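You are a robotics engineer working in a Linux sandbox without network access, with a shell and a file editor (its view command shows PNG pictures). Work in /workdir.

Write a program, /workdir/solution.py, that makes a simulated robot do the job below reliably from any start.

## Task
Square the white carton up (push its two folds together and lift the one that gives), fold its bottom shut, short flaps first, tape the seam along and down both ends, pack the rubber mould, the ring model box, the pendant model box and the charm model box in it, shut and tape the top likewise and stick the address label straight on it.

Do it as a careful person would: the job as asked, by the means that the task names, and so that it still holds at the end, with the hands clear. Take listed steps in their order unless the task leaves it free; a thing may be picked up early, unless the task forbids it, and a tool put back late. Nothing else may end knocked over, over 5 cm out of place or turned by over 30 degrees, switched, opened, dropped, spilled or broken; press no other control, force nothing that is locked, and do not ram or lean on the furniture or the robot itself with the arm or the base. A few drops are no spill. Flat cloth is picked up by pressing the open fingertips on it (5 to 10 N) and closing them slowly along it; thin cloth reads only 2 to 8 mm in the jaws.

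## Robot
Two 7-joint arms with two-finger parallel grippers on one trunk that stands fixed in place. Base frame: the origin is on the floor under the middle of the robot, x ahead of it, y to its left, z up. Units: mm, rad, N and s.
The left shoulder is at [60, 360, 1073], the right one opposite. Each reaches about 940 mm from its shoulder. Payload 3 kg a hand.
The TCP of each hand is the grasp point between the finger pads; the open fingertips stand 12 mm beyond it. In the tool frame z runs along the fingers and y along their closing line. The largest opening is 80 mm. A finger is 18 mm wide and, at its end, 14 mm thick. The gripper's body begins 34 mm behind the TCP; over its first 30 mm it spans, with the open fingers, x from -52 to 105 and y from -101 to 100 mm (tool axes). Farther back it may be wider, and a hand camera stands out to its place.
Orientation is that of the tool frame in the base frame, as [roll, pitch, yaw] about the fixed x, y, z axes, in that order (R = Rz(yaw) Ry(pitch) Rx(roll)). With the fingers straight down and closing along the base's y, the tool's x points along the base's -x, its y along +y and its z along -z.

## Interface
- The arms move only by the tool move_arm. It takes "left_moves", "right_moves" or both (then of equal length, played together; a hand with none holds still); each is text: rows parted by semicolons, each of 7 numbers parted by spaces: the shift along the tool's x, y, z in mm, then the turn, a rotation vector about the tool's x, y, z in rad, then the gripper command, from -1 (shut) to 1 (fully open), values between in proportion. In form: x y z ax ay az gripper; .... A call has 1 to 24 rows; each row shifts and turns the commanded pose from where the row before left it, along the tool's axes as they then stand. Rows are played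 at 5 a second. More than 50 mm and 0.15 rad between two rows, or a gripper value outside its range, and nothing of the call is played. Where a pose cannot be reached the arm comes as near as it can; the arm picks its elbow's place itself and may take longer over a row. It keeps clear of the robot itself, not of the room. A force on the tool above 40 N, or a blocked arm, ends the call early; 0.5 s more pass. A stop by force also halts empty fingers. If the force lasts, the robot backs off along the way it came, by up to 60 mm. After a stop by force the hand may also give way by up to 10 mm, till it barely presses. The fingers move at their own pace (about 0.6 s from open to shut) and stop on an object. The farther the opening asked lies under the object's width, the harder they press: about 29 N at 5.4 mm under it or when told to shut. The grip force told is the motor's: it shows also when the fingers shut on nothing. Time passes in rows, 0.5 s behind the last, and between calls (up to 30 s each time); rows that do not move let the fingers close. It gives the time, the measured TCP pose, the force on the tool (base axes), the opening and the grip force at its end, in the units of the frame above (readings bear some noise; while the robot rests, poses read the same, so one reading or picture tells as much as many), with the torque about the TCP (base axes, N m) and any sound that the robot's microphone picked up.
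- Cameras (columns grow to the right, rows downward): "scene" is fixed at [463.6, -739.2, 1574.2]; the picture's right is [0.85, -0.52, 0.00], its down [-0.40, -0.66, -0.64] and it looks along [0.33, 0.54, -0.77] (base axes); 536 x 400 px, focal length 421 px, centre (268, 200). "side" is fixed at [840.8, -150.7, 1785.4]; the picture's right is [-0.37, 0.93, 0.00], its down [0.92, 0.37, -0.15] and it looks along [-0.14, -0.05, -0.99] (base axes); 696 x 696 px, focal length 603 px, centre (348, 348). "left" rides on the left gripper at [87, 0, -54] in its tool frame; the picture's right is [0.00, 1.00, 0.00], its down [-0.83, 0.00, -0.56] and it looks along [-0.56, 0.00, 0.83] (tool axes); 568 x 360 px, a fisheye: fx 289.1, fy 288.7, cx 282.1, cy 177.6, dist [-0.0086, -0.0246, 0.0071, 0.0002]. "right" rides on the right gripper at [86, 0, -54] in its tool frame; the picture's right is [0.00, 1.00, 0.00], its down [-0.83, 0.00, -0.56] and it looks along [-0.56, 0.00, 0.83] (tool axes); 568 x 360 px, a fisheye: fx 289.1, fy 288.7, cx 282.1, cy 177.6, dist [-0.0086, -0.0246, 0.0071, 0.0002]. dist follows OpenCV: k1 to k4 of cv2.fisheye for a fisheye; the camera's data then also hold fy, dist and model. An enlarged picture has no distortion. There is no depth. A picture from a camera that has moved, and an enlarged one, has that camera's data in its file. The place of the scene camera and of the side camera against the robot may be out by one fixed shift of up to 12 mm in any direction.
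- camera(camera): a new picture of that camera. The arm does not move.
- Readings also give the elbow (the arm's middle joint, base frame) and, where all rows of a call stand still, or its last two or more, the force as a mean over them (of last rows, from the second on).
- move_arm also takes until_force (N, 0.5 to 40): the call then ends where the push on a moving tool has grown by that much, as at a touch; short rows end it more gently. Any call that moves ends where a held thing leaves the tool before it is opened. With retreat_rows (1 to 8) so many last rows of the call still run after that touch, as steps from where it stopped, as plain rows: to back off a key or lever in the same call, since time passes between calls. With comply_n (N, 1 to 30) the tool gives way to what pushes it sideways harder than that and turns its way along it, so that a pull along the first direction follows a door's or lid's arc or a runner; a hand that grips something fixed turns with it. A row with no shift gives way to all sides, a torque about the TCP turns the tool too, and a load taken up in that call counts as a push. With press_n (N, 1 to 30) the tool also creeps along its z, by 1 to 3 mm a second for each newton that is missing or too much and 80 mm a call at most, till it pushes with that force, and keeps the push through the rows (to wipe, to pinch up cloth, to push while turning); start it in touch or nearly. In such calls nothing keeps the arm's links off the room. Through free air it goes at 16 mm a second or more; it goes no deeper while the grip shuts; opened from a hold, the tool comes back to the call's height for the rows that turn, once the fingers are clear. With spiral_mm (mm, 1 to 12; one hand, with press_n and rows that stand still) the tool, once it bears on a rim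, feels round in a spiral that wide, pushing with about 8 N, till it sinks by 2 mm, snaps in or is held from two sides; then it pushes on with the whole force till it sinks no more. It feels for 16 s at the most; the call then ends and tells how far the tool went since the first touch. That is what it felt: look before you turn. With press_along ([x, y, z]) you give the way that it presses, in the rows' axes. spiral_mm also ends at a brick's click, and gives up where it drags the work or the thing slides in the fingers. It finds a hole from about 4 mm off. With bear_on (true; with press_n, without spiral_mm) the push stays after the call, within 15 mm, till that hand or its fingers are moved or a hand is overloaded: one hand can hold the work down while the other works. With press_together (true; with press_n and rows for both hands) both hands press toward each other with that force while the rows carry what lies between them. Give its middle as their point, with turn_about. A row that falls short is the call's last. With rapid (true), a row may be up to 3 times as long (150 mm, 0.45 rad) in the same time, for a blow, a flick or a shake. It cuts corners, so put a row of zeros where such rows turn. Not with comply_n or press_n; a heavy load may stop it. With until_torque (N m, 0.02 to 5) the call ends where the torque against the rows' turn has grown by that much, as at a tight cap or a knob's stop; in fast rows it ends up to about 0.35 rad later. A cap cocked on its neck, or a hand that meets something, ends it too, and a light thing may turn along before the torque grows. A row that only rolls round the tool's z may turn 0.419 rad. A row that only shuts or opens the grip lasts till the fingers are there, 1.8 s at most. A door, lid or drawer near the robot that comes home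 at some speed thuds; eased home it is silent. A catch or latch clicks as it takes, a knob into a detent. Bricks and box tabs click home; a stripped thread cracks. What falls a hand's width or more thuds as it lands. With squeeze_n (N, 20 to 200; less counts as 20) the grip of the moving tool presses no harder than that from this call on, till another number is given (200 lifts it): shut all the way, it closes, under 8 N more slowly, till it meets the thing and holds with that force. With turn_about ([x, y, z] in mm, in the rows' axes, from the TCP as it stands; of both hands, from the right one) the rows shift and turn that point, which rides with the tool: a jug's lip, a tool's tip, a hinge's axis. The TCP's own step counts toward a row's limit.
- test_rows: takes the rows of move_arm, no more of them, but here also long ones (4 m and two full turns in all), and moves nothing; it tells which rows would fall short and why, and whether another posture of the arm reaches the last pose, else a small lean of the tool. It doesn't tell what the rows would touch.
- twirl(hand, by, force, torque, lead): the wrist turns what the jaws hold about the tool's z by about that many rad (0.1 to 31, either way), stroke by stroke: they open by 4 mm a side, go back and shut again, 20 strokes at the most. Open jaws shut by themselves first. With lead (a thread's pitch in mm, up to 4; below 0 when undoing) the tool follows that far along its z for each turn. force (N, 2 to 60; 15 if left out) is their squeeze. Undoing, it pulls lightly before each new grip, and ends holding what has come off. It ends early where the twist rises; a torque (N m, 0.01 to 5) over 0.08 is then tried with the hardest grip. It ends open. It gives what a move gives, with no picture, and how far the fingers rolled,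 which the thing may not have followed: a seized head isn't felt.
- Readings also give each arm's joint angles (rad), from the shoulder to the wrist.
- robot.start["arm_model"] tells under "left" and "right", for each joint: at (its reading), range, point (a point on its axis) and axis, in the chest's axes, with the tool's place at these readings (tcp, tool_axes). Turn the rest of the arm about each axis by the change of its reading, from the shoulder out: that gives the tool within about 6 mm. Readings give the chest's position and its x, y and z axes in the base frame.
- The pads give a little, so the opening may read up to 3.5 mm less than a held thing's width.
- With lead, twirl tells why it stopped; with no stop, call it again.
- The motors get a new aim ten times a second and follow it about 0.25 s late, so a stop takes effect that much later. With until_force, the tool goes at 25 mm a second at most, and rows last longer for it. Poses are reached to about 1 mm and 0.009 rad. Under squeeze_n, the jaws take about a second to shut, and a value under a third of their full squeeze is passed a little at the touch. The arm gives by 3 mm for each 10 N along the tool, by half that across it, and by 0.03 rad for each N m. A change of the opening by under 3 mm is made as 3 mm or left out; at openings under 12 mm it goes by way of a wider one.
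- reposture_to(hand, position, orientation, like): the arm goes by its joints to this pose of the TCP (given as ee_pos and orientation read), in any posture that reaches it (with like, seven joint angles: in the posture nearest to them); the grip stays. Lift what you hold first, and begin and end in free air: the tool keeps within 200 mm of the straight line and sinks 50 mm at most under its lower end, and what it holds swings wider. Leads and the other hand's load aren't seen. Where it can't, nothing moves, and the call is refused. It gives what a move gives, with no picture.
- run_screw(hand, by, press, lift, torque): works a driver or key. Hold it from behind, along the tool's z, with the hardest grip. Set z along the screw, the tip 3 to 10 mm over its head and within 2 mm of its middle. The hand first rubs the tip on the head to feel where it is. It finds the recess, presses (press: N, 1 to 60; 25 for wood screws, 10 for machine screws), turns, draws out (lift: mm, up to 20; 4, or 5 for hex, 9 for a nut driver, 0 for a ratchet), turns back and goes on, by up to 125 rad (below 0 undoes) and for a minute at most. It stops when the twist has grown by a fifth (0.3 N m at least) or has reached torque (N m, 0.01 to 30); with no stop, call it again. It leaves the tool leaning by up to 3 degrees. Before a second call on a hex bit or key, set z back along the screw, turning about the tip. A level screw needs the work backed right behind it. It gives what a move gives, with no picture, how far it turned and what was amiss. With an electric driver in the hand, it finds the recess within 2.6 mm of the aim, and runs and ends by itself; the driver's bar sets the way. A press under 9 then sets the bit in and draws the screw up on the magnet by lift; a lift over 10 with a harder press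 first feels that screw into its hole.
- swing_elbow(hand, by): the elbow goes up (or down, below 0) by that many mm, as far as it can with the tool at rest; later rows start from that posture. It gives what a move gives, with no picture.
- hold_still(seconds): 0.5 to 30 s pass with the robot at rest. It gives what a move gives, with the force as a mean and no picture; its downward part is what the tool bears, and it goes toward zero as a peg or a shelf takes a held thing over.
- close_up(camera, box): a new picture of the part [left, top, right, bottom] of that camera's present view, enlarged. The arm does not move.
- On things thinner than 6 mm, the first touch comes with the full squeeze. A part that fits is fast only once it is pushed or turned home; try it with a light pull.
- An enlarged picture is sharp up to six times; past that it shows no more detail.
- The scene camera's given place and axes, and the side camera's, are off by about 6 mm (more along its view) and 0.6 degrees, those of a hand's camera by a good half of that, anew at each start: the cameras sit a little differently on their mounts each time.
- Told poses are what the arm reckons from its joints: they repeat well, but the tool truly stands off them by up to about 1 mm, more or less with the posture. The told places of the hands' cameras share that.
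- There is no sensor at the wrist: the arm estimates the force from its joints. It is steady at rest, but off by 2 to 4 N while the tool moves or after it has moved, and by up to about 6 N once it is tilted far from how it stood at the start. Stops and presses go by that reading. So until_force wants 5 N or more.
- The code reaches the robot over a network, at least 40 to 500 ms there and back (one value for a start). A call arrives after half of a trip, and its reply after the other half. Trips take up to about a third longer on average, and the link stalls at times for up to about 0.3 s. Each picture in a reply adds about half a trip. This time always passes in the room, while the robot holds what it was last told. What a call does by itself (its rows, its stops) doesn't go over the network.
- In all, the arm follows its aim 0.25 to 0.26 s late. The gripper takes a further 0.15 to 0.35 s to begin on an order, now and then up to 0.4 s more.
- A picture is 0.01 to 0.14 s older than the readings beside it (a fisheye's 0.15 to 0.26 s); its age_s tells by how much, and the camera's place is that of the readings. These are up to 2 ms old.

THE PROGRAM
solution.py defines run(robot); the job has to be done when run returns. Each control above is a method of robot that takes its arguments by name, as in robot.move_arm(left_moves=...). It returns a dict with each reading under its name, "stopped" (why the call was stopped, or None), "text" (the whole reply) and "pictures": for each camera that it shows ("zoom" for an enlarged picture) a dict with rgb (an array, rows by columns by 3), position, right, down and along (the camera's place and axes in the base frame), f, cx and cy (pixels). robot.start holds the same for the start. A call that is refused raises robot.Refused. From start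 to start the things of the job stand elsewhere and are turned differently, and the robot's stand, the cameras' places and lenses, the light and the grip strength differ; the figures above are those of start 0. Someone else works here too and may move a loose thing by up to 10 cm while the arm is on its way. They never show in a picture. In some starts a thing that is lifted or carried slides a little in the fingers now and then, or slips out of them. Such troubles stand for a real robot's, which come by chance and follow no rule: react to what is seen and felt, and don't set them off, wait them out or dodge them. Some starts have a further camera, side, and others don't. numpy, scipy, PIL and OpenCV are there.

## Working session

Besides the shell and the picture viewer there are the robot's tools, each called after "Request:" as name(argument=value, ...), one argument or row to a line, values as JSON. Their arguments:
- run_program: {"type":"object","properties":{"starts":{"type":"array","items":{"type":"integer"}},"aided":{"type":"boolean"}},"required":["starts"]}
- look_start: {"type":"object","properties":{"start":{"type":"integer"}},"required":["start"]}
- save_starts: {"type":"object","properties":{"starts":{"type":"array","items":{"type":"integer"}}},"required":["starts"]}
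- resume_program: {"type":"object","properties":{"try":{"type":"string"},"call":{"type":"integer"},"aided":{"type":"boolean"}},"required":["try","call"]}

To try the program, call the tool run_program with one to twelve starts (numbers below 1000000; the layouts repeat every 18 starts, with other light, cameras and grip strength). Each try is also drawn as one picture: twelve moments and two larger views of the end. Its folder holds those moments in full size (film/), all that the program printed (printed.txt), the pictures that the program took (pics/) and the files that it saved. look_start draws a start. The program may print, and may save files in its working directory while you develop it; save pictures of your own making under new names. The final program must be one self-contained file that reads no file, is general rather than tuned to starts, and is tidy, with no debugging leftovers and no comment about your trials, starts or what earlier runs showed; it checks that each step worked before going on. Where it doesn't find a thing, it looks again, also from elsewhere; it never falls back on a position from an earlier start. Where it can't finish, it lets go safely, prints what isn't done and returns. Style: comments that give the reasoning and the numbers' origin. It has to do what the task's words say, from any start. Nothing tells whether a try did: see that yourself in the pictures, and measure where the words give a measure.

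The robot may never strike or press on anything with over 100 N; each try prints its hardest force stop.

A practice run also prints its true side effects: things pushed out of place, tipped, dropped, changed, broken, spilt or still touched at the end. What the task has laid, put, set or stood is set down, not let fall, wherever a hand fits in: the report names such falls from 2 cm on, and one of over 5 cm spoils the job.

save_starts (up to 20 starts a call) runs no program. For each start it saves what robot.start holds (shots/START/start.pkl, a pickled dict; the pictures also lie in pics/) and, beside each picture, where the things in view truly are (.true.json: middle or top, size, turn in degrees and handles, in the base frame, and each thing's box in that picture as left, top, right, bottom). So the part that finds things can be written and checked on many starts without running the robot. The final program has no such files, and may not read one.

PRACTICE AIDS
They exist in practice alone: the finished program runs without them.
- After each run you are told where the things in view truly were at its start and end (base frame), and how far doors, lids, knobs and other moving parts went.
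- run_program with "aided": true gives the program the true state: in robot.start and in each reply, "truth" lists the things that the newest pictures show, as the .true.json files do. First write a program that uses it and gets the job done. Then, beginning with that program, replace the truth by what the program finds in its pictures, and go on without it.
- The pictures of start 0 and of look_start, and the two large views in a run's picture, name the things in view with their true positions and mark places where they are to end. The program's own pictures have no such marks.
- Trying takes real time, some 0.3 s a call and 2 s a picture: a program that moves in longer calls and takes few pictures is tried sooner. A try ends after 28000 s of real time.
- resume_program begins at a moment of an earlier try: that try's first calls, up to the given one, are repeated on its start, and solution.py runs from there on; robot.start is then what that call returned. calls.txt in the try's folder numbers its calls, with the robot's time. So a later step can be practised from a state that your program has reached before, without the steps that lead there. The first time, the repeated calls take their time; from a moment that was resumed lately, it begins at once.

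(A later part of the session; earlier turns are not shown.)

```bash
cd /workdir && cat src/g_job.py
```

```text
# ---------------------------------------------------------------- the job

def close(a, b, mm, degrees):
    return max(a.gap(b) / (mm, np.radians(degrees))) < 1


def check(worked, complaint):
    if not worked:
        raise Trouble(complaint)


class Job:
    """The steps of the job. Each begins from what it sees, so it can be tried again after trouble."""

    def __init__(self, robot):
        self.rig = Rig(robot)
        self.eyes = Eyes(self.rig)
        self.planner = Planner(self.rig, self.eyes)
        self.work = self.site = None    # what the carton was last placed for, and where
        self.held = {}                  # for a laden hand, the thing's name and the grasp on it
        self.homeless = []              # the goods for which there is no other place just now
        self.jammed = False             # whether a short flap would not pass the long ones
        self.strips = 0                 # how many ends are taped
        self.home = None                # where the gun belongs, once it has slipped from the hand
        self.used = []                  # the goods once packed, the feeder once empty
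        self.steps = [("find the things", self.eyes.survey),
                      ("square the carton up", self.erect),
                      ("stand the carton bottom up", self.stand_up),
                      ("fold the bottom shut", self.fold),
                      ("tape the bottom", lambda: self.tape(1, FLIPPING)),
                      ("turn the carton over", self.turn_over),
                      *[("pack the " + name, lambda name=name: self.pack(name)) for name in GOODS],
                      ("fold the top shut", self.fold),
                      ("tape the top", lambda: self.tape(2, ADDRESSING)),
                      ("stick the label on", self.address),
                      ("put the tape gun back", self.retrieve_gun)]

    @property
    def carton(self):
        return self.eyes.places["carton"]

    def loose(self):
        return [name for name in GOODS if name not in self.used]

    # ------------------------------------------------------------ keeping track

    def review(self):
        """Looks at all the things again, as they may have been moved or have slipped from a hand."""
        eyes = self.eyes
        for name in THINGS:
            if name in self.loose() and name not in self.rig.room and eyes.sees_packed(name):
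                self.used.append(name)
            if name not in self.used:
                hand = "right" if name in ("carton", "gun") else "left"
                self.rig.park(OTHER[hand])
                # What the carton hides just now is sought again when its turn comes.
                with suppress(*[Trouble] * (name != "carton")):
                    eyes.find(name, hand, [])
                    if name in GOODS and name in eyes.lifted:
                        eyes.find_face(name, hand)

    def confirm(self, pictures):
        """Measures the carton afresh; the work planned only holds if it is about where it was."""
        expected = self.carton
        seen = self.eyes.recognise("carton", pictures)
        check(seen and close(expected, seen, 25, 8), "the carton is not as expected")
        return pictures

    def take_stand(self, paths, opening):
        """Brings hands to the starts of their paths on the carton, the nearer one first."""
        for hand in sorted(paths, key=lambda hand: norm(self.rig.aim[hand].p - self.carton.p)):
            self.rig.grip(hand, opening)
            self.rig.travel(hand, self.carton @ sparse(paths[hand]))

    def hover(self, hand, name, grasps, onward=lambda grasp: []):
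        """Brings a hand over the best of some grasps() on a thing; gives it in the thing's frame.

        Things may be moved while the arm is on its way, so the hand stops short, where its
        camera sees the whole thing, and seeks it again.
        """
        self.rig.park(OTHER[hand])
        for _ in range(4):
            place = self.eyes.places[name]
            paths = [place @ [before(grasp), grasp] + onward(grasp) for grasp in grasps()]
            check(paths, "there is no room to grasp the %s" % name)
            grasp = place.inverse() @ self.rig.travel(hand, *paths)[1]
            seen = self.eyes.recognise(name, [self.eyes.shoot(hand)])
            if seen and close(place, seen, 10, 8):
                self.rig.go(hand, [seen @ grasp + z * Z for z in (80, 35)], step=20)
                return grasp
            if not seen:
                self.eyes.find(name, hand, [])
        raise Trouble("the %s does not stay in one place" % name)

    def withdraw(self):
        """Takes both hands off the work, and sets down what they still hold."""
        rig, eyes, self.site = self.rig, self.eyes, None
        rig.note(rig.robot.hold_still(seconds=2))       # jaws that have lost their load need that to shut
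        for hand in HANDS:
            if hand in self.held and rig.opening(hand) < 10:
                if self.held.pop(hand)[0] == "gun":
                    self.home = self.home or eyes.places["gun"]
                rig.load[hand] = None
            if rig.load[hand] is None:
                rig.grip(hand, max(rig.jaws[hand], 40))
        low = [hand for hand in HANDS if eyes.top and rig.aim[hand].p[2] < eyes.top + 240]
        if low:
            # Level hands may have the carton between them, so they draw back before they rise.
            clear = {hand: rig.aim[hand].back(20 * (rig.aim[hand].R[2, 2] > -0.3)) for hand in low}
            rig.move({hand: [pose, pose + (eyes.top + 250 - pose.p[2]) * Z] for hand, pose in clear.items()}, step=10)
        for hand, (name, grasp) in list(self.held.items()):
            rig.park(OTHER[hand])
            self.put(hand, name, grasp, [eyes.places[name]])

    # ------------------------------------------------------------ moving things about

    def bring(self, *works):
        """Slides the carton to a place that suits some work, and clears the goods from there."""
        placed = self.site and self.work in works and close(self.carton, self.site, 25, 8)
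        if self.site and not placed:
            self.review()
        shape = self.carton.inverse() @ self.rig.room["carton"]
        stuck = [name for name in self.loose() if name in self.homeless or not self.grasps("left", name)]
        if not placed:
            self.work, self.site = self.planner.site(self.carton, shape, works, stuck)
        work = self.work

        def easy():
            return self.planner.ease([self.carton], shape, work, np.ones(1), 0.12)

        site = self.carton if placed and easy() else self.site
        needed = carried(site.p, site.R, np.vstack([filled(shape), work.balls])) + (0, 0, 0, work.berth - 4)
        for _ in range(10):
            way = self.planner.slide(self.carton, site, shape, stuck)
            swept = np.vstack([needed, *carried(*stacked(way), filled(shape))])
            for name in self.loose():
                if name not in stuck and clearance(swept, self.rig.room[name]) < 4:
                    self.set_aside(name, swept)
            if close(self.carton, site, 4, 2) or close(self.carton, site, 8, 4) and easy():
                self.homeless = []
                return
            self.drag(way)
        raise Trouble("the carton does not follow the hand")

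    def drag(self, way):
        """Slides the carton by an upright flap, or else by bearing on it."""
        rig, eyes = self.rig, self.eyes
        pinch = eyes.skew and pinching(eyes.upper)
        grasps = pinch or (dragging(LID)[1::2] if eyes.skew else dragging(12))      # a pad on each long flap
        rig.grip("right", 40 if pinch else 80)
        grasp = self.hover("right", "carton", lambda: grasps, lambda grasp: [pose @ grasp for pose in way])
        rig.go("right", self.carton @ grasp + 4 * Z, step=15)
        if pinch:
            rig.grip("right", 0, squeeze_n=200)
            rig.shift("right", 3 * Z)
        else:
            # A carton that stands on its flaps has them bent under by the drag of 10 N.
            rig.bear("right", 6 if eyes.lower is OPEN else 10)
        grasp = self.carton.inverse() @ rig.aim["right"]
        path = subdivide([[pose @ grasp for pose in way]], 12, 0.05 if pinch else 0.02)[0][1:]
        if not pinch:
            # Two pads slip if they twist a carton on the spot; one that slides in circles turns freely.
            path = [pose + 10 * turn(Z, 45 * i) @ X for i, pose in enumerate(path)] + path[-1:]
        rig.go("right", path)
        rig.grip("right", 40 if pinch else 80)
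        rig.shift("right", 130 * Z)
        eyes.place("carton", way[-1])
        eyes.find("carton", "right", [eyes.shoot("right")])

    def access(self, hand, poses, *ignored):
        """The room (mm, up to 15) that an open hand has on its way to each of some grasps."""
        rig, paths = self.rig, [[before(pose), pose + 70 * Z, pose + 35 * Z, pose] for pose in poses]
        room = clearance(carried(*stacked(sum(paths, [])), OPEN_HAND), rig.obstacles("bench", *ignored))
        ease = rig.arms[hand].postures(paths, rig.obstacles(), 16)[1]
        return np.minimum(room.reshape(-1, 4).min(1), 100 * ease - 8).clip(None, 15)

    def grasps(self, hand, name, least=0):
        """The ways in which a hand can take one of the goods, best first; it is the right that packs.

        The hand's balls are some 6 mm too big, so at need the room may be as little as least.
        """
        size = self.eyes.things[name].size
        ways = holds(size, hand == "right")
        room = self.access(hand, self.eyes.places[name] @ ways, name).clip(None, 8)
        if on_edge(size) and room[:2].max() > 0:        # the two that can lay it flat
            ways, room = ways[:2], room[:2]
        order = np.argsort(np.linspace(0, 6, len(ways)) - room)[:12]
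        return [ways[i] for i in order if room[i] > np.clip(room.max() - 2, least, 0)]

    def pick(self, hand, name, grasps, opening, squeeze):
        """Lifts a thing by one of some grasps(); gives the hand's pose in the thing's frame."""
        rig, eyes = self.rig, self.eyes
        for _ in range(4):
            rig.grip(hand, opening)
            grasp = self.hover(hand, name, grasps)
            size = eyes.things[name].size
            if not rig.go(hand, eyes.places[name] @ grasp, until_force=7):
                eyes.lifted.add(name)
                rig.grip(hand, 0, squeeze_n=squeeze)
                if abs(rig.opening(hand) - size @ np.abs(grasp.R[:, 1]).round()) < 7:
                    if name in GOODS and on_edge(size) and grasp.R[2, 0] < -0.5:
                        eyes.things[name], grasp = GOODS[name], laid_flat(size, grasp)
                    self.held[hand], rig.load[hand] = (name, grasp), filled(grasp.inverse() @ eyes.things[name].bulk)
                    del rig.room[name]
                    rig.shift(hand, 130 * Z, step=25)
                    return grasp
                rig.grip(hand, opening)
            rig.shift(hand, 130 * Z)
        raise Trouble("the %s could not be picked up" % name)

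    def let_go(self, hand):
        self.rig.grip(hand, min(self.rig.opening(hand) + 14, 80))
        self.rig.load[hand] = None
        self.eyes.lifted.discard(self.held.pop(hand)[0])

    def put(self, hand, name, grasp, places):
        """Stands the held thing at the best of some places on the bench."""
        rig = self.rig
        pose = rig.travel(hand, *[[place @ grasp + z * Z for z in (110, 0)] for place in places])[1]
        rig.go(hand, pose + 40 * Z, step=25)
        rig.touch(hand, -55 * Z, 5)
        self.let_go(hand)
        self.eyes.place(name, pose @ grasp.inverse())
        rig.shift(hand, 60 * Z)
        rig.jaws[hand] = 80
        rig.go(hand, before(pose))
        self.eyes.find(name, hand, [self.eyes.shoot(hand)])

    def set_aside(self, name, swept, hand_over=False):
        """Moves one of the goods out of the way of some balls, and before it any that hem it in.

        To hand it over, it goes where the right hand can take it for packing, or the left one lay it flat first.
        """
        eyes, place = self.eyes, self.eyes.places[name]
        for other in self.loose():
            beside = 0 < norm(eyes.places[other].p - place.p) < 150
            if beside and not self.grasps("left", name) and self.grasps("left", other):
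                self.set_aside(other, [*swept, vec(*place.p, 90)])
        grasp = self.pick("left", name, lambda: self.grasps("left", name, -6), 80, 20)
        near = vec(450, 0 if hand_over else 300, 0)
        # The last margin is just more than half the diagonal of the largest of the goods.
        places = [Pose(p, turn(Z, yaw) @ place.R) for margin, stride in ((80, 3), (58, 3), (46, 2))
                  for p in eyes.free_spots(near, margin, swept)[:20 * stride:stride]
                  for yaw in (0, -45, 45, -90, 90)]
        room = self.access("left", [place @ grasp for place in places]) if places else vec(-9)
        if room.max() < 0:
            self.homeless.append(name)
            raise Trouble("the bench has no room for the %s" % name)
        if hand_over:
            size = eyes.things[name].size
            taker = "left" if on_edge(size) else "right"
            taken = sum([place @ holds(size, taker == "right")[:2] for place in places], [])
            room = np.minimum(room, self.access(taker, taken).reshape(-1, 2).max(1))
        self.put("left", name, grasp, [places[i] for i in np.flatnonzero(room > room.max() - 2)[:8]])

    # ------------------------------------------------------------ setting the carton up

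    def erect(self):
        if not self.eyes.skew:
            self.bring(ERECTING)
            self.square()
            self.lock()
        self.eyes.find("carton", "left", self.look_into_mouth())
        check(abs(self.eyes.skew - 90) < 15, "the carton does not stay square")

    def look_into_mouth(self):
        return [self.eyes.look("left", self.carton.p, self.carton.yaw + 55, 380, 45)]

    def square(self):
        """Pushes the two folds together and lifts the right one; ends with that hand holding the carton square."""
        rig, eyes = self.rig, self.eyes
        self.take_stand({hand: [beside_fold(hand, 110)] + [squaring(hand, a) for a in OPENING] for hand in HANDS}, 50)
        self.confirm([eyes.shoot(hand) for hand in HANDS])
        flat = self.carton
        rig.move({hand: flat @ [beside_fold(hand, 30), beside_fold(hand, 5)] for hand in HANDS}, step=20)
        # The left fold is only 7 mm high, so that hand feels for the bench.
        low = (rig.touch("left", -15 * Z).p - (flat @ beside_fold("left", -3)).p) * Z
        rig.move({"left": [flat @ beside_fold("left", 0) + low, flat @ squaring("left", 0) + low],
                  "right": flat @ [beside_fold("right", 0), squaring("right", 0) + 5 * X]}, step=5)
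        # Where the right hand feels the carton against the left tells its length to the millimetre.
        slack = {"left": low, "right": rig.touch("right", flat.R @ X * -15).p - (flat @ squaring("right", 0)).p}
< truncated lines 282-392 >
...ll keeps the short flaps down."""
        rig = self.rig
        approach, first, second, back = self.carton @ list(folding(hand, self.eyes.upper[k]))
        rig.go(hand, approach[1:-1], step=25)
        rig.go(hand, approach[-1:] + first, step=5)
        if hand == "left":
            rig.shift("right", 130 * Z, step=15)
            rig.shift("right", self.carton.R @ vec(0, -100, 40))
        rig.go(hand, second, step=8)
        rig.go(hand, back)
        self.eyes.expect([0, 2, k], (87, 87, 45))

    def stand_by_flaps(self, k):
        self.take_stand({hand: sum(folding(hand), []) for hand in HANDS}, 70)
        pictures = self.confirm([self.eyes.shoot(hand) for hand in HANDS])
        check(self.eyes.flap(k, pictures) > FOLDED, "a long flap does not stay in")

    def tape(self, strips, next_work):
        rig, eyes = self.rig, self.eyes
        if self.strips < 2:     # once both ends are taped, the gun can wait till the label is on
            self.retrieve_gun()
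        if self.strips < strips:
            self.bring(*SEALING)
            self.pick("right", "gun", lambda: [HANDLE], 60, 200)
            rig.travel("right", self.carton @ sparse(sum(taping(self.work.onward), [])),
                       beside=self.carton @ holding_long_flaps())
            self.confirm([eyes.look("left", self.carton.p + 60 * Z, self.carton.yaw - 50, 400, 55)])
            self.draw_tape()
            self.strips += 1
            self.put("right", "gun", HANDLE, [eyes.places["gun"]])
        self.check_tape(-1, eyes.look("left", self.carton.p, self.carton.yaw - 25, 380, 50))
        # A hand only gets round to see the far wall once the carton is nearer.
        self.bring(next_work)
        rig.park("left")
        rig.travel("right", [self.carton @ PEERING])
        self.check_tape(1, eyes.shoot("right"))

    def retrieve_gun(self):
        """Takes a gun that has slipped back to its place; 20 mm and 10 degrees keep its middle within 40 mm."""
        if "gun" in self.eyes.lifted:
            self.right_gun()
        if self.home and not close(self.eyes.places["gun"], self.home, 20, 10):
            self.pick("right", "gun", lambda: [HANDLE], 60, 200)
            self.put("right", "gun", HANDLE, [self.home])
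        self.home = None

    def right_gun(self):
        """A dropped gun may stand on edge or lie upside down.

        If it is too far off, hemmed in or propped against something, it is first drawn to a place
        with its roll 85 mm or more from the bench's edge.
        """
        rig, eyes = self.rig, self.eyes
        rig.park("left")
        rig.grip("right", 80)
        home = self.home or eyes.places["gun"]
        near = spot(max(eyes.front - 35, 470), max(home.p[1], -620), eyes.top, home.yaw)

        def rated(ways):
            ease = rig.arms["right"].postures(subdivide(ways, 25, 0.08), rig.obstacles(), 24)[1]
            room = clearance(carried(*stacked([way[0] for way in ways]), HAND_BALLS), rig.obstacles("bench", "gun"))
            return np.minimum(100 * ease, room + 10)

        for _ in range(6):
            middle = eyes.places["gun"] @ vec(80, 0, 29)
            slant = np.interp(middle[0], [700, 1000], [15, 45])
            gun = eyes.find("gun", "right", [eyes.look("right", middle, yaw, 400, slant) for yaw in (-30, 30)])
            if norm(gun @ vec(80, 0, 29) - middle) > 100:       # too far aside to be seen well
                continue
            up = gun.R[2, 2]
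            if abs(up) < 0.3:
                ways, opening, result = tipping(gun, eyes.top), 80, gun
            else:
                ways, opening, result = [[gun @ HANDLE]] if up > 0 else overturning(gun, near), 60, near
            if 0.3 < abs(up) < 0.95 or rated(ways).max() < 10:
                ways, opening, result = hauling(gun, near @ (50 * X)), 60, near
            elif up > 0.3:
                eyes.lifted.discard("gun")
                return
            rates = rated(ways)
            rig.grip("right", opening)
            way = rig.travel("right", *[[way[0].back(70)] + way for way, rate in zip(ways, rates)
                                        if rate >= min(rates.max(), 10)])[1:]
            check(not rig.go("right", way[0], until_force=7), "the jaws do not get round the gun")
            rig.grip("right", 0, squeeze_n=20)
            rig.go("right", way, step=6)
            rig.grip("right", 80)
            rig.go("right", way[-1].back(70), step=8)
            eyes.place("gun", result)
        raise Trouble("the gun does not lie on its side")

    def check_tape(self, end, picture):
        self.confirm([picture])
        if not self.eyes.taped(end, picture):
            self.strips -= 1
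            raise Trouble("the tape does not run along the seam and down both ends")

    def start_tape(self, stroke):
        """Rolls up the far wall; the tape has caught there once it is heard to unwind."""
        rig, outward, clear = self.rig, self.carton.R[:, 0], self.rig.aim["right"]
        rig.sounds.clear()
        for deeper in (0, 6, 12):
            rig.go("right", [pose + -deeper * outward for pose in stroke], step=7)
            if rig.heard("rip"):
                return
            rig.go("right", [clear + 54 * Z, clear], step=7)
        raise Trouble("the tape does not catch on the carton")

    def roller_lag(self):
        """How far the carton holds the roller above where it was sent."""
        return ((self.rig.pose("right") @ GUN_GRIP.inverse()).p - (self.rig.aim["right"] @ GUN_GRIP.inverse()).p)[2]

    def press_roller(self):
        """Shifts the gun along its length till the roller bears on the lid with 10 N; gives that shift.

        The force reading errs by as much as the tape needs to stick. The arm's give tells it
        better, 0.45 mm for each newton.
        """
        rig, shift = self.rig, 0
        if self.roller_lag() > 9:       # it may be caught on the flaps' ends; a hop frees it
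            rig.go("right", [rig.aim["right"] + 24 * Z, rig.aim["right"]], step=5)
        for _ in range(3):
            missing = np.clip(4.5 - self.roller_lag(), -4, 4)
            if abs(missing) < 1:
                break
            rig.shift("right", missing * rig.aim["right"].R @ GUN_GRIP.R[0], step=3)
            shift += missing
        return shift

    def draw_tape(self):
        """One strip from the far wall to the near one, while the left hand holds the carton."""
        rig, eyes, carton, onward = self.rig, self.eyes, self.carton, self.work.onward
        ahead = carton.R[:, 0]
        slide = onward * ahead
        parts, steady = iter(carton @ taping(onward)), (carton + slide) @ steadying()
        deeper, inward = 0, 0

        def draw(path=None, step=7):
            rig.go("right", [pose + (inward - deeper * pose.R[:, 0]) for pose in path or next(parts)], step=step)

        # The pads land wide apart, as one that caught a flap's edge would drag the carton aside.
        self.take_stand({"left": helping_to_tape(onward)}, 80)
        _, over, down = carton @ holding_long_flaps()
        rig.go("left", [over, down + 15 * Z], step=12)
        rig.jaws["left"] = 70
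        rig.go("left", down, step=4)
        draw(step=20)
        self.start_tape(next(parts))
        draw()
        deeper = self.press_roller()
        draw()
        if onward:
            # The left hand drags the carton; the roller eases off, to spare it the friction.
            lifted = {"left": rig.aim["left"] + -2 * Z, "right": rig.aim["right"] + 4 * Z}
            rig.move({hand: [pose, pose + slide] for hand, pose in lifted.items()}, step=10)
            eyes.place("carton", carton + slide)
        rig.go("left", steady[:3], step=25)
        # The carton may have lagged by some mm, and the roller has to clear its corner. A greater
        # jump only means that, from so near and low, one edge has passed for another.
        eyes.expect(range(4), SHUT)
        eyes.recognise("carton", [eyes.shoot("left")])
        if not close(self.carton, carton + slide, 10, 4):
            eyes.skew = 90
            eyes.place("carton", carton + slide)
        inward = (self.carton.p - carton.p - slide) @ ahead * ahead
        # Unless it is held down, the carton may tip as the roller nears its end.
        rig.go("left", [pose + inward for pose in steady[3:]], step=20)
        rig.bear("left", 14)
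        draw()
        inward -= 5 * ahead
        draw()
        start = rig.aim["right"].p - inward
        for _ in range(3):
            if self.roller_lag() > 5:
                rig.shift("right", -5 * ahead, step=5)
        with suppress(Trouble):     # a weak grip gives way at less, but at enough for the tape
            rig.bear("right", 7, ahead)
        inward = rig.aim["right"].p - start
        draw()
        rig.sounds.clear()
        for pose in next(parts):
            if not rig.heard("snap"):
                draw([pose])
        draw(step=15)
        rig.go("left", steady[:1:-1], step=25)

    # ------------------------------------------------------------ packing

    def pack(self, name):
        """Makes two stacks by turns. In the task's order each thing ends 15 mm above the other
        stack, which the camera has to clear."""
        rig, eyes = self.rig, self.eyes
        if name in self.used:
            return
        count = list(GOODS).index(name)
        side = 1 - 2 * (count % 2)
        height, doubt = sum(thing.size[2] for thing in list(GOODS.values())[count::-2]), 14
        self.bring(FILLING)
        for _ in range(3):
            if self.grasps("right", name) and not on_edge(eyes.things[name].size):
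                break
            self.set_aside(name, [], hand_over=True)
        # With something fallen in or on edge the stacks' heights are not known, and only the lid sets a limit.
        if any(each in eyes.lifted or on_edge(eyes.things[each].size) for each in [*self.used, name]):
            height, doubt = 0, SHORT_CREASE - DEEPEST - 6
        self.pick("right", name, lambda: self.grasps("right", name), 80, 20)
        check(any(self.stow(side, height, doubt, aside) for aside in (0, -4, 4)), "the hand does not fit in")
        check(eyes.sees_packed(name), "the %s is not seen in the carton" % name)
        self.used.append(name)

    def stow(self, side, height, doubt, aside):
        """Lowers the held thing onto its stack and lets go; tells whether it got there."""
        rig, eyes = self.rig, self.eyes
        self.confirm([eyes.look("right", self.carton @ vec(0, 25 * side, 60), self.carton.yaw + 90 * side, 310, 10)])
        path = rig.travel("right", self.carton @ packing(side, height, aside))
        check(rig.opening("right") > 20, "one of the goods slipped from the hand")
        rig.go("right", path[1], step=25)
        if not rig.go("right", path[2:-1], step=5, until_force=12):
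            rig.go("right", path[-1], step=5, until_force=8)
        arrived = rig.pose("right").p[2] < path[-1].p[2] + doubt
        if arrived:
            self.let_go("right")
        rig.go("right", [pose for pose in path[::-1] if pose.p[2] > rig.aim["right"].p[2]], step=15)
        return arrived

    # ------------------------------------------------------------ the label

    def address(self):
        if "feeder" not in self.used:
            self.bring(ADDRESSING)
            self.take_label()
        if self.rig.load["left"] is not None:
            self.lay_label()
        self.smooth_label()

    def take_label(self):
        rig, eyes, way = self.rig, self.eyes, OFFERED @ peeling()
        rig.grip("left", 60)
        self.hover("left", "feeder", lambda: way[:1], lambda _: eyes.places["feeder"] @ way)
        feeder = eyes.places["feeder"]
        rig.go("left", feeder @ way[:2], step=10)
        rig.grip("left", 0, squeeze_n=200)
        rig.go("left", feeder @ way[2:], step=8)
        bare = shown([eyes.shoot("left")], feeder @ OFFERED @ brick(40, 40, 0), "dark")
        check(bare.mean() > 0.5, "the label stays on the feeder")
        rig.load["left"] = filled(boxes((-38, 38, -60, 0, 0, 100)))
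        self.used.append("feeder")

    def lay_label(self):
        """The glue clings to a finger, so the right hand holds the label down while the left draws away."""
        rig, eyes = self.rig, self.eyes
        rig.travel("left", self.carton @ LABEL @ sparse(sum(labelling(), [])))
        rig.grip("right", 30)
        self.confirm([eyes.look("right", self.carton.p, self.carton.yaw + 110, 340, 40)])
        label = self.carton @ LABEL
        lay, leave = label @ labelling()
        rig.go("left", lay, step=6)
        rig.go("right", rig.travel("right", label @ dabbing(40, 30), beside=leave)[1], step=20)
        rig.bear("right", 12)
        rig.grip("left", 10)
        rig.load["left"] = None
        rig.go("left", leave, step=1.5)
        rig.shift("left", label.R @ vec(-45, 0, 45))
        rig.shift("right", 60 * Z)

    def smooth_label(self):
        """Dabs the label down all over, as wiping would drag the carton; then checks it by its red band."""
        rig, label = self.rig, self.carton @ LABEL
        rig.park("left")
        rig.travel("right", label @ (dabbing(48) + dabbing(-48)))
        for x, opening in ((-4, 30), (-34, 30), (-50, 44), (26, 44), (42, 44)):
            down = label @ dabbing(x)[1]
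            rig.jaws["right"] = opening
            rig.go("right", [down + 25 * Z, down], step=12)
            rig.bear("right", 12)
            rig.shift("right", 30 * Z)
        rig.jaws["right"] = 80
        rig.shift("right", 100 * Z)
        pictures = self.confirm([self.eyes.look("right", self.carton.p, label.yaw, 320, 25)])
        seen, share = locate(boxes((-20, -7, -33, 33, 0, 1)), self.carton @ LABEL, pictures, "red", 10)
        check(share > 0.4 and close(seen, self.carton @ LABEL, 20, 5), "the label does not lie straight on the lid")

    # ------------------------------------------------------------ seeing it through

    def attempt(self, step):
        """Tries a step up to eight times, with a fresh look round after each trouble; tells if it worked."""
        for again in range(8):
            try:
                if again:
                    self.withdraw()
                if again and self.work:
                    self.review()
                step()
                return True
            except Exception as trouble:
                print("Trouble:", trouble)
        return False

    def leave_off(self):
        for action in (self.withdraw, lambda: self.rig.park("left"), lambda: self.rig.park("right")):
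            try:
                action()
            except (Trouble, self.rig.robot.Refused) as trouble:
                print("Trouble:", trouble)


def run(robot):
    job = Job(robot)
    while job.steps and job.attempt(job.steps[0][1]):
        job.steps.pop(0)
    job.leave_off()
    print("Not done: " + "; ".join(name for name, _ in job.steps) if job.steps else "Done.")
```

```bash
cd /workdir && cat src/b_arm.py
```

```text
# ---------------------------------------------------------------- the arms

# The gripper as balls in its tool frame, from its stated outline: palm, the palm's corners,
# the block on its back, camera, guiding grip, wrist, and the fingers half open.
HAND_BALLS = np.array(
    [(0, y, -68, 32) for y in (-70, -35, 0, 35, 70)]
    + [(0, y, z, 19) for y in (-86, 86) for z in (-51, -88)]
    + [(-36, 0, -58, 24), (92, 0, -63, 21), (-42, 42, -135, 25)]
    + [(0, 0, z, 48) for z in (-125, -165, -205, -250)]
    + [(0, y, z, 10) for y in (-35, 35) for z in (2, -20)], float)
OPEN_HAND = np.vstack([HAND_BALLS[:-4], [(0, y * k, z, 10) for y, z in ((46, 4), (54, -20)) for k in (-1, 1)]])


def room_for(poses):
    """What a hand and its wrist take up at some poses, with a margin, as boxes."""
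    return [pose @ boxes((-85, 85, -85, 85, -340, -40))[0] for pose in poses]


class Arm:
    """Kinematics of one arm, for many postures at once.

    The robot follows rows with the least joint motion, so a path is only as good as the
    posture it starts in. This model plays paths through in advance to choose that posture.
    """

    def __init__(self, start, hand):
        model = start["arm_model"][hand]
        chest = Pose(start["chest position"], np.array(start["chest axes"]).T)
        self.zero = np.array(model["at"])
        self.low, self.high = np.array(model["range"]).T
        self.points = chest @ np.array(model["point"])
        self.axes = unit(np.array(model["axis"]) @ chest.R.T)
        self.cross = np.array([np.cross(np.eye(3), axis) for axis in self.axes])
        tool_axes = Rotation.from_matrix(np.array(model["tool_axes"]).T).as_matrix()
        self.tool = chest @ Pose(model["tcp"], tool_axes)
        self.shoulder = self.points[1]
        self.side = np.sign(self.shoulder[1])
        self.refused = []       # postures that the robot would not take

    def forward(self, q):
        """Tool place and axes, joint points and joint axes for postures q (n, 7)."""
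        R, shift = np.tile(np.eye(3), (len(q), 1, 1)), np.zeros((len(q), 3))
        points, joint_axes = np.empty((2, len(q), 7, 3))
        for i, cross in enumerate(self.cross):
            points[:, i], joint_axes[:, i] = R @ self.points[i] + shift, R @ self.axes[i]
            a = (q[:, i] - self.zero[i])[:, None, None]
            R = R @ (np.eye(3) + np.sin(a) * cross + (1 - np.cos(a)) * (cross @ cross))
            shift = points[:, i] - R @ self.points[i]
        return R @ self.tool.p + shift, R @ self.tool.R, points, joint_axes

    def follow(self, q, p, R, steps, stops=True):
        """Moves postures to tool poses by damped least squares; gives them with their ease.

        Ease is the least room, in rad or the like, before anything limits the arm.
        With stops, a joint halts 0.1 rad short of its end and the others take over.
        """
        free = np.ones(q.shape, bool)
        for _ in range(steps):
            at, turned, points, joint_axes = self.forward(q)
            # Metres and rad, with a rad of the tool counted as 0.3 m.
            error = np.hstack([(p - at) / 1000, 0.3 * rotvec(R @ turned.transpose(0, 2, 1))])
            J = np.dstack([np.cross(joint_axes, at[:, None] - points) / 1000, 0.3 * joint_axes])
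            J *= free[:, :, None]
            square = J.transpose(0, 2, 1) @ J + 1e-5 * np.eye(6)
            change = (J @ np.linalg.solve(square, error[:, :, None]))[:, :, 0]
            q = q + change * 0.4 / np.maximum(np.abs(change).max(1, keepdims=True), 0.4)
            if stops:
                free &= (q > self.low + 0.1) & (q < self.high - 0.1)
                q = np.clip(q, self.low + 0.1, self.high - 0.1)
        elbow = points[:, 3] - self.shoulder
        housing = points[:, 5] - 80 * self.side * joint_axes[:, 5] - self.shoulder
        room = np.column_stack([
            np.minimum(q - self.low, self.high - q),
            np.maximum(q[:, 3] - 0.47, 0) ** 2 - 0.01,            # reach to spare, in 100 mm
            8 * np.sqrt(np.linalg.eigvalsh(square)[:, 0]) - 0.1,  # singular postures
            (elbow[:, 2] + 170) / 300,                            # elbow near the table
            (elbow[:, 1] * self.side + 240) / 300,                # elbow near the other arm
            (norm(housing) - 215) / 60,                           # wrist near the shoulder
            np.where(norm(error) > 0.003, -1, 1), *[norm(q - each) - 0.3 for each in self.refused]])
        return q, room.min(1)

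    def balls(self, q, load=None):
        """Hand, load, wrist housing, forearm and upper arm as balls, for postures q.

        The housing reaches 125 mm along the sixth joint's axis, toward the other arm.
        """
        p, R, points, joint_axes = self.forward(q)
        held = HAND_BALLS if load is None else np.vstack([HAND_BALLS, load])
        housing = points[:, 5:6] - self.side * joint_axes[:, 5:6] * vec(-20, 30, 80)[:, None]
        links = np.hstack([np.linspace(points[:, 5], points[:, 3], 6, axis=1)[:, 1:],
                           np.linspace(points[:, 2], points[:, 1], 4, axis=1)])
        return np.hstack([carried(p, R, held), np.insert(housing, 3, 49, axis=2), np.insert(links, 3, 60, axis=2)])

    def play(self, q, p, R, blocks, work):
        """Plays paths (one for each posture) through; gives the least ease along each.

        A gap of 50 mm between forearm and room counts as much as a rad at a joint.
        work is a further obstacle, given in the frame of each path's start.
        """
        ease = np.full(len(q), 1.0)
        for i in range(p.shape[1]):
            q, now = self.follow(q, p[:, i], R[:, i], 4)
            forearm = self.balls(q)[:, -12:-4]
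            gap = clearance(forearm, blocks)
            forearm[..., :3] = (forearm[..., :3] - p[:, :1]) @ R[:, 0]
            gap = np.minimum(gap, clearance(forearm, work))
            ease = np.minimum(ease, np.minimum(now, gap / 50))
        return ease

    def postures(self, paths, blocks, tries, like=None, work=()):
        """For each of several equally long paths, the best starting posture and its ease."""
        seeds = np.random.default_rng(0).uniform(
            [-1.5, -0.8, -1.5, 1, -2.5, 0, -3.4], [1.5, 1.4, 1.5, 2.8, 2.5, 3, 1.9], (tries, 7))
        if like is not None:
            seeds[0] = like
        p = np.repeat([[pose.p for pose in path] for path in paths], tries, axis=0)
        R = np.repeat([[pose.R for pose in path] for path in paths], tries, axis=0)
        q = self.follow(np.tile(seeds, (len(paths), 1)), p[:, 0], R[:, 0], 18, False)[0]
        middle = (self.low + self.high) / 2
        q, ease = self.follow(middle + wrap(q - middle, 2 * np.pi), p[:, 0], R[:, 0], 4)
        fit = ease > 0
        if fit.any():
            ease[fit] = self.play(q[fit], p[fit], R[fit], blocks, work)
        # Past 0.45 more ease buys nothing, so the shorter way there decides.
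        score = ease if like is None else np.minimum(ease, 0.45) - 0.02 * norm(q - like)
        best = score.reshape(-1, tries).argmax(1) + tries * np.arange(len(paths))
        return q[best], ease[best]


class Rig:
    """The two arms, commanded by poses in the base frame."""

    def __init__(self, robot):
        self.robot = robot
        self.arms = {hand: Arm(robot.start, hand) for hand in HANDS}
        # The plate that the arms stand on, and their columns up to the shoulders.
        self.trunk = np.vstack([boxes((-300, 100, -400, 400, -900, -333), (-75, 75, -75, 75, -333, 0)) + arm.shoulder
                                for arm in self.arms.values()])
        self.reading = robot.start
        # Rows count from the commanded pose, which under load is not the measured one.
        self.aim = {hand: self.pose(hand) for hand in HANDS}
        self.jaws = {hand: self.opening(hand) for hand in HANDS}
        self.load = {hand: None for hand in HANDS}
        self.room = {}
        self.sounds = []

    def pose(self, hand):
        R = Rotation.from_euler("xyz", self.reading[hand + "_orientation"]).as_matrix()
        return Pose(self.reading[hand + "_ee_pos"], R)

    def force(self, hand):
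        return vec(*self.reading[hand + "_force"])

    def opening(self, hand):
        return self.reading[hand + "_opening"]

    def joints(self, hand):
        return vec(*self.reading[hand + "_joint angles"])

    def obstacles(self, *ignored):
        return [box for name, shape in self.room.items() if name not in ignored for box in shape]

    def note(self, reading):
        self.reading = reading
        if reading.get("heard"):
            self.sounds.append(str(reading["heard"]))

    def heard(self, sound):
        return any(sound in each for each in self.sounds)

    def row(self, hand, pose):
        change = self.aim[hand].inverse() @ pose
        self.aim[hand] = pose
        numbers = [*change.p, *rotvec(change.R), np.clip(self.jaws[hand] / 40 - 1, -1, 1)]
        return " ".join("%.4f" % number for number in numbers)

    def move(self, paths, step=40, angle=0.14, rest=0, **options):
        """Plays each hand's list of poses, together, at so many mm and rad a row.

        Tells whether a touch that was asked for (until_force) ended it.
        """
        fine = subdivide([[self.aim[hand]] + path for hand, path in paths.items()], step, angle)
        fine = [path[1:] + path[-1:] * rest for path in fine]
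        for first in range(0, len(fine[0]), 24):
            rows = {hand + "_moves": ";".join(self.row(hand, pose) for pose in path[first:first + 24])
                    for hand, path in zip(paths, fine)}
            self.note(self.robot.move_arm(**rows, **options))
            stop = self.reading["stopped"]
            short = [hand for hand in paths if hand + " hand out of" in self.reading["text"]]
            # A stop leaves both hands at their measured poses.
            for hand in (HANDS if stop else short):
                self.aim[hand] = self.pose(hand)
            if stop and "until_force" in options:
                return True
            if stop or short:
                raise Trouble(stop or "the %s arm did not reach its pose" % short[0])
        return False

    def go(self, hand, path, **options):
        return self.move({hand: path if isinstance(path, list) else [path]}, **options)

    def shift(self, hand, by, **options):
        return self.go(hand, self.aim[hand] + by, **options)

    def touch(self, hand, by, force=6):
        """Moves by at most so much, until the hand meets something; gives where it did."""
        if not self.shift(hand, by, step=2, until_force=force):
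            raise Trouble("the %s hand did not feel what it went for" % hand)
        return self.pose(hand)

    def bear(self, hand, force, along=-Z, most=20):
        """Presses on, by so many mm at most, till the push has grown by about that force; gives the shift.

        The arm gives 0.35 mm or more for each newton, so these steps don't overshoot.
        """
        start, idle = self.aim[hand].p, self.force(hand)
        while norm(self.aim[hand].p - start) < most:
            missing = force + (self.force(hand) - idle) @ along
            if missing < 0.2 * force:
                return self.aim[hand].p - start
            self.shift(hand, 0.35 * missing * along, step=2.5)
        raise Trouble("the %s hand found nothing to bear on" % hand)

    def grip(self, hand, opening, **options):
        """Jaws that snap onto a hard thing may jolt the arm into a stop, so they get a second go."""
        if opening != self.jaws[hand]:
            self.jaws[hand], pose = opening, self.aim[hand]
            try:
                self.go(hand, pose, **options)
            except Trouble:
                self.go(hand, pose, **options)

    def other_arm(self, hand):
        other = OTHER[hand]
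        return self.arms[other].balls(self.joints(other)[None], self.load[other])

    def gaps(self, hand, q):
        """For postures q, the least room to spare; the robot wants 50 mm between its arms."""
        mine, theirs = self.arms[hand].balls(q, self.load[hand]), self.other_arm(hand)

        def between(a, b):
            a, b = a[:, :, None], b[:, None]
            return (norm(a[..., :3] - b[..., :3]) - a[..., 3] - b[..., 3]).min((1, 2))

        return np.min([clearance(mine, self.obstacles()), between(mine, theirs) - 50,
                       between(mine[:, :-12], mine[:, -4:]) - 20, clearance(mine[:, :-12], self.trunk)], axis=0)

    def routes(self, hand, goal):
        """Joint paths to a posture, straight or by way of one other, best first."""
        arm, here = self.arms[hand], self.joints(hand)
        wanted = min(50, self.gaps(hand, np.array([here, goal])).min() - 5)
        spread = np.linspace(0, 0.9, 120)[:, None] * np.random.default_rng(0).normal(size=(120, 7))
        vias = np.clip((here + goal) / 2 + spread, arm.low + 0.1, arm.high - 0.1)
        ways = np.hstack([np.linspace(here, vias, 16, axis=1), np.linspace(vias, goal, 16, axis=1)])
        found = []
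        for i in range(len(ways)) if self.load[hand] is None else np.argsort(self.hazard(hand, ways)):
            gap, route = self.gaps(hand, ways[i]).min(), [here, vias[i], goal] if i else [here, goal]
            if gap >= wanted and vias[i, 3] > 0.7:
                yield route
            found.append((gap, route))
        gap, route = max(found, key=lambda each: each[0])
        if gap > min(15, wanted):
            yield route

    def hazard(self, hand, ways):
        """A load is best carried low, over the bench and not far: each way's length times the drop below it."""
        p, R = self.arms[hand].forward(ways.reshape(-1, 7))[:2]
        middle = (p + R @ self.load[hand][:, :3].mean(0)).reshape(len(ways), -1, 3)
        bench = self.room["bench"][0]
        drop = middle[..., 2] - bench[:, 2].max() * (middle[..., 0] > bench[:, 0].min() + 40)
        return (norm(np.diff(middle, axis=1)) * drop[:, 1:]).sum(1)

    def travel(self, hand, *paths, beside=()):
        """Goes through free air to the start of a path, in the posture that suits the path.

        Of several paths, the earlier the better, it takes one that comes easy; gives that path.
        The posture leaves room for the other hand at the poses beside.
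        """
        here = self.joints(hand)
        q, ease = self.arms[hand].postures(subdivide(paths, 25, 0.08), self.obstacles() + room_for(beside),
                                           max(24, 96 // len(paths)), here)
        ease = np.minimum(ease, self.gaps(hand, q) / 100)
        if ease.max() <= 0:
            raise Trouble("the %s arm cannot reach its work" % hand)
        score = np.minimum(ease, 0.3) - 0.02 * norm(q - here) - np.linspace(0, 0.2, len(paths))
        best = np.where(ease > 0, score, -np.inf).argmax()
        self.assume(hand, q[best])
        self.go(hand, paths[best][0])
        return paths[best]

    def assume(self, hand, goal):
        for _ in range(4):
            for route in self.routes(hand, goal):
                # The robot plans long joint moves by itself, in wide swings; hops of at most
                # 0.8 rad go straight, so they stay on the route that was checked.
                hops = [q for a, b in zip(route, route[1:])
                        for q in np.linspace(a, b, int(np.abs(b - a).max() / 0.8) + 2)[1:]]
                done = 0
                while done < len(hops) and self.hop(hand, hops[done]):
                    done += 1
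                if done == len(hops):
                    return
                if done:
                    break
        self.arms[hand].refused.append(goal)
        raise Trouble("the %s arm found no free way" % hand)

    def hop(self, hand, q):
        p, R = self.arms[hand].forward(q[None])[:2]
        try:
            self.note(self.robot.reposture_to(
                hand=hand, position=p[0].tolist(), like=q.tolist(),
                orientation=Rotation.from_matrix(R[0]).as_euler("xyz").tolist()))
        except self.robot.Refused:
            return False
        self.aim[hand] = self.pose(hand)
        if self.reading["stopped"]:
            raise Trouble(self.reading["stopped"])
        return True

    def park(self, hand):
        """Takes a hand up and aside, out of the other's way and view."""
        aside = Pose(vec(420, self.arms[hand].side * 500 - 120, 1180), lean(X, 0))
        if norm(self.aim[hand].p - aside.p) > 10:
            self.travel(hand, [aside])
```

```bash
cd /workdir && grep -n "def tipping" -B12 -A62 src/d_paths.py; grep -n "def before" -A8 src/*.py; cat dev/drops.py; cat dev/mk.sh; awk 'length > 120 {print FILENAME": "FNR": "length}' src/*.py
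```

```text
207-    return [[gun_at(*k) + (i > 3) * onward * X for k in part] for i, part in enumerate((
208-        ((wall + 20, 105, 10), (wall + 20, 30, 10), (wall + 12, -60, 10)),
209-        ((wall, -60, 10, 4), (wall, -6, 10, 13)),
210-        ((wall, -5, 10), (wall - 2, 12, 16), (105, 20, 24), (100, 10, 24), (88, 9, 20)),
211-        ((40, 9, 15),),
212-        ((40, 9, 15), (-20, 9, 0), (-100, 9, -15)),
213-        ((-108, 10, -18), (-117, 8, -42), (-wall, 0, -62), (-wall - 1, -10, -70)),
214-        ((5 - wall, -58, -70),),
215-        [(deeper - wall, -58, swing) for deeper, swing in ((4, -45), (4, -41), (4, -38), (4, -35), (2, -33))],
216-        ((-wall - 25, -58, -35), (-wall - 25, 70, -20))))]
217-
218-
219:def tipping(gun, top):
220-    """Ways to take a gun that stands on edge by the top of its roll, and tip it onto its plate (base frame).
221-
222-    It balances on the plate's rim, 29 mm from its middle, at 28 degrees.
223-    """
224-    foot = spot(*(gun @ AXLE)[:2], top, heading(gun.R[:, 2]) + 90)
225-    return foot @ [[Pose(29 * Y, turn(X, -angle)) @ Pose(vec(0, -29, 100), lean(toward, tilt))
226-                    for angle in range(0, 46, 5)] for tilt in (0, 20, -20) for toward in (X, -X)]
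227-
228-
229-def overturning(gun, goal):
230-    """Ways to turn back a gun that lies upside down, and lay it at a goal (base frame).
231-
232-    It swivels in a light grip on the end of its handle, 292 mm from its nose. So the hand raises it
233-    till it hangs, turns round, leans to swing the nose out, and lays it down nose first.
234-    """
235-    start = spot(*(gun @ (29 * Z))[:2], goal.p[2], gun.yaw)
236-
237-    def way(toward, swing):
238-        yield start @ Pose(vec(-50, 0, 27), lean(toward, 0))
239-        for share in np.linspace(0, 1, 4):
240-            middle = (1 - share) * (start @ vec(80, 0, 350)) + share * (goal @ vec(80, 0, 350))
241-            yield Pose(middle, lean(turn(Z, gun.yaw + share * swing) @ toward, 0))
242-        for pitch in range(90, -1, -10):
243-            end = vec(242, 0, 30 * (pitch > 80)) + turn(Y, pitch) @ vec(-292, 0, 29)
244-            yield goal @ Pose(end, turn(Y, -min(pitch, 45)) @ lean(-toward, 0))
245-
246-    return [list(way(toward, (goal.yaw - gun.yaw + 180) % 360 - back)) for toward in (-X, X) for back in (0, 360)]
247-
248-
249-def hauling(gun, goal):
250-    """Ways to draw the gun to a point on the bench by its handle or by its roller (base frame).
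251-
252-    That end is raised a little, and the hand turns as the other trails; else the gun would pry
253-    the jaws open. Leaning, the hand reaches up to 90 mm farther, but its lower finger needs room.
254-    """
255-    def way(end, tail, sense, tilt):
256-        for share in np.linspace(0, 1, 9):
257-            at = (1 - share) * end + share * goal
258-            along = unit((tail - at) * (1, 1, 0))
259-            tail = at + 270 * along
260-            lift = max(goal[2] + 24 + (1 - share) * tilt / 2 - at[2], 0) + 40 * sin(180 * share)
261-            yield Pose(at + lift * Z, turn(Y, (share - 1) * tilt) @ lean(sense * along, 0))
262-
263-    ends = gun @ vec((-40, 0, 29), (231, -34, 29))
264-    return [list(way(*ends[::order], sense, tilt)) for tilt in (0, 15, 25, 35) for order in (1, -1) for sense in (1, -1)]
265-
266-
267-# The hand fits into the carton only at its middle, palm along it, and leaning so far that the
268-# camera tucks in under the wrist. Then it is 146 mm wide, with the TCP 21 mm from a long wall.
269-# Any deeper than DEEPEST the wrist would wedge against the other long flap.
270-STOOP, INSET, DEEPEST = 32, 21, -4
271-FLOOR = BOARD / 2 - LONG_CREASE
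272-
273-
274-def holds(size, to_pack):
275-    """The ways to take one of the goods, the roomiest for the jaws first.
276-
277-    To pack it, the leaning hand takes it by its very top, so that it will clear the wall by
278-    5 mm. The flat mould is held so that it dips, as it would else not reach the floor.
279-    Just to move it, the hand may turn a little from what is near, and lean till camera or block
280-    nears the bench. A thing on edge is best taken leaning so far that the hand can lay it flat.
281-    """
src/d_paths.py:22:def before(grasp):
src/d_paths.py-23-    """Short of a grasp, where the hand's camera sees the whole thing; a raised camera needs less distance."""
src/d_paths.py-24-    return grasp + (45 - 95 * max(grasp.R[2, 0], 0)) * grasp.R[:, 0] * (1, 1, 0) + 100 * Z
src/d_paths.py-25-
src/d_paths.py-26-
src/d_paths.py-27-def dragging(height):
src/d_paths.py-28-    """Ways to bear on the middle of the flat or shut carton. Only upright pads grip card."""
src/d_paths.py-29-    return [fingertips(height * Z, toward, 0) for toward in (Y, X, -Y, -X)]
src/d_paths.py-30-
OOPS=4; UNTIL=4; KEEP=False
_hauling=hauling
def hauling(g,goal): print('  HAUL',g.p.round(),round(g.yaw),round(g.R[2,2],2),goal.round()); return _hauling(g,goal)
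_mfg=Eyes.measure_fallen_gun
def mfg(s,p):
    r=_mfg(s,p); print('  FALLEN',len(p),r and '%s %.0f up %.2f'%((r@vec(-7,0,29)).round(),r.yaw,r.R[2,2])); return r
Eyes.measure_fallen_gun=mfg
_grip=Rig.grip
def grip(s,h,o,**k):
    _grip(s,h,o,**k)
    if sys._getframe(1).f_code.co_name=='right_gun' and s.pose(h).p[2]<900 and o==80: snap('scene','g',s.pose(h).p,330,['gun'])
Rig.grip=grip
_hop2=Rig.hop
def hop2(s,h,q):
    ok=_hop2(s,h,q)
    if ok and DBG.get('count') and h in DBG['job'].held:
        DBG['count']-=1
        if not DBG['count']: drop(s)
    return ok
Rig.hop=hop2
def drop(s):
    st('  INJECT',['right']); s.grip('right',80); s.go('right',s.aim['right'],rest=3); s.grip('right',0); raise Trouble('injected drop')
def after(job):
    rig,eyes=job.rig,job.eyes; home=eyes.places['gun']; print('HOME',home.p.round(),round(home.yaw),eyes.front); site=job.carton; onward=job.work.onward
    full=job.review
    job.review=lambda: (rig.park('left'),eyes.find('carton','right',[]),eyes.find('gun','right',[]))
    for count in (2,3,1):
        state={'n':count}
        def step():
            job.retrieve_gun()
            if state['n']:
                DBG['count']=state['n']; state['n']=0
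                job.pick('right','gun',lambda:[HANDLE],60,200)
                rig.travel('right',site@sparse(sum(taping(onward),[])),beside=site@holding_long_flaps())
                DBG['count']=0; drop(rig)
        DBG['oops']=0; ok=job.attempt(step); g=eyes.places['gun']
        print('RESULT',count,ok,g.gap(home)*(1,57.3)); rig.park('right'); snap('scene','res',g@(90*X),330,['gun'])
    job.review=full; job.site=None; job.review(); DBG['oops']=0; print('RESULT tape',job.attempt(job.steps[4][1]))
#!/bin/bash
# usage: mk.sh [run-prefix step]  -> builds solution.py with debug hooks (dev/e1.py may override); prints the call to resume from
cd /workdir; cat src/*.py dev/armdata.py dev/dbg.py dev/e1.py > solution.py
python3 - "$@" <<'P' 
import sys,glob,pickle,zlib,base64
ck=None
if len(sys.argv)>2:
    f=glob.glob(f'runs/{sys.argv[1]}*/ck_{int(sys.argv[2]):02d}.pkl'); f=sorted(f,key=len)[0]; raw=open(f,'rb').read(); ck=base64.b64encode(zlib.compress(raw)).decode(); print(f,'call',pickle.loads(raw)['n'])
open('solution.py','a').write('\nCK=%r\n'%ck)
P
python3 -m py_compile solution.py
src/d_paths.py: 264: 121
```

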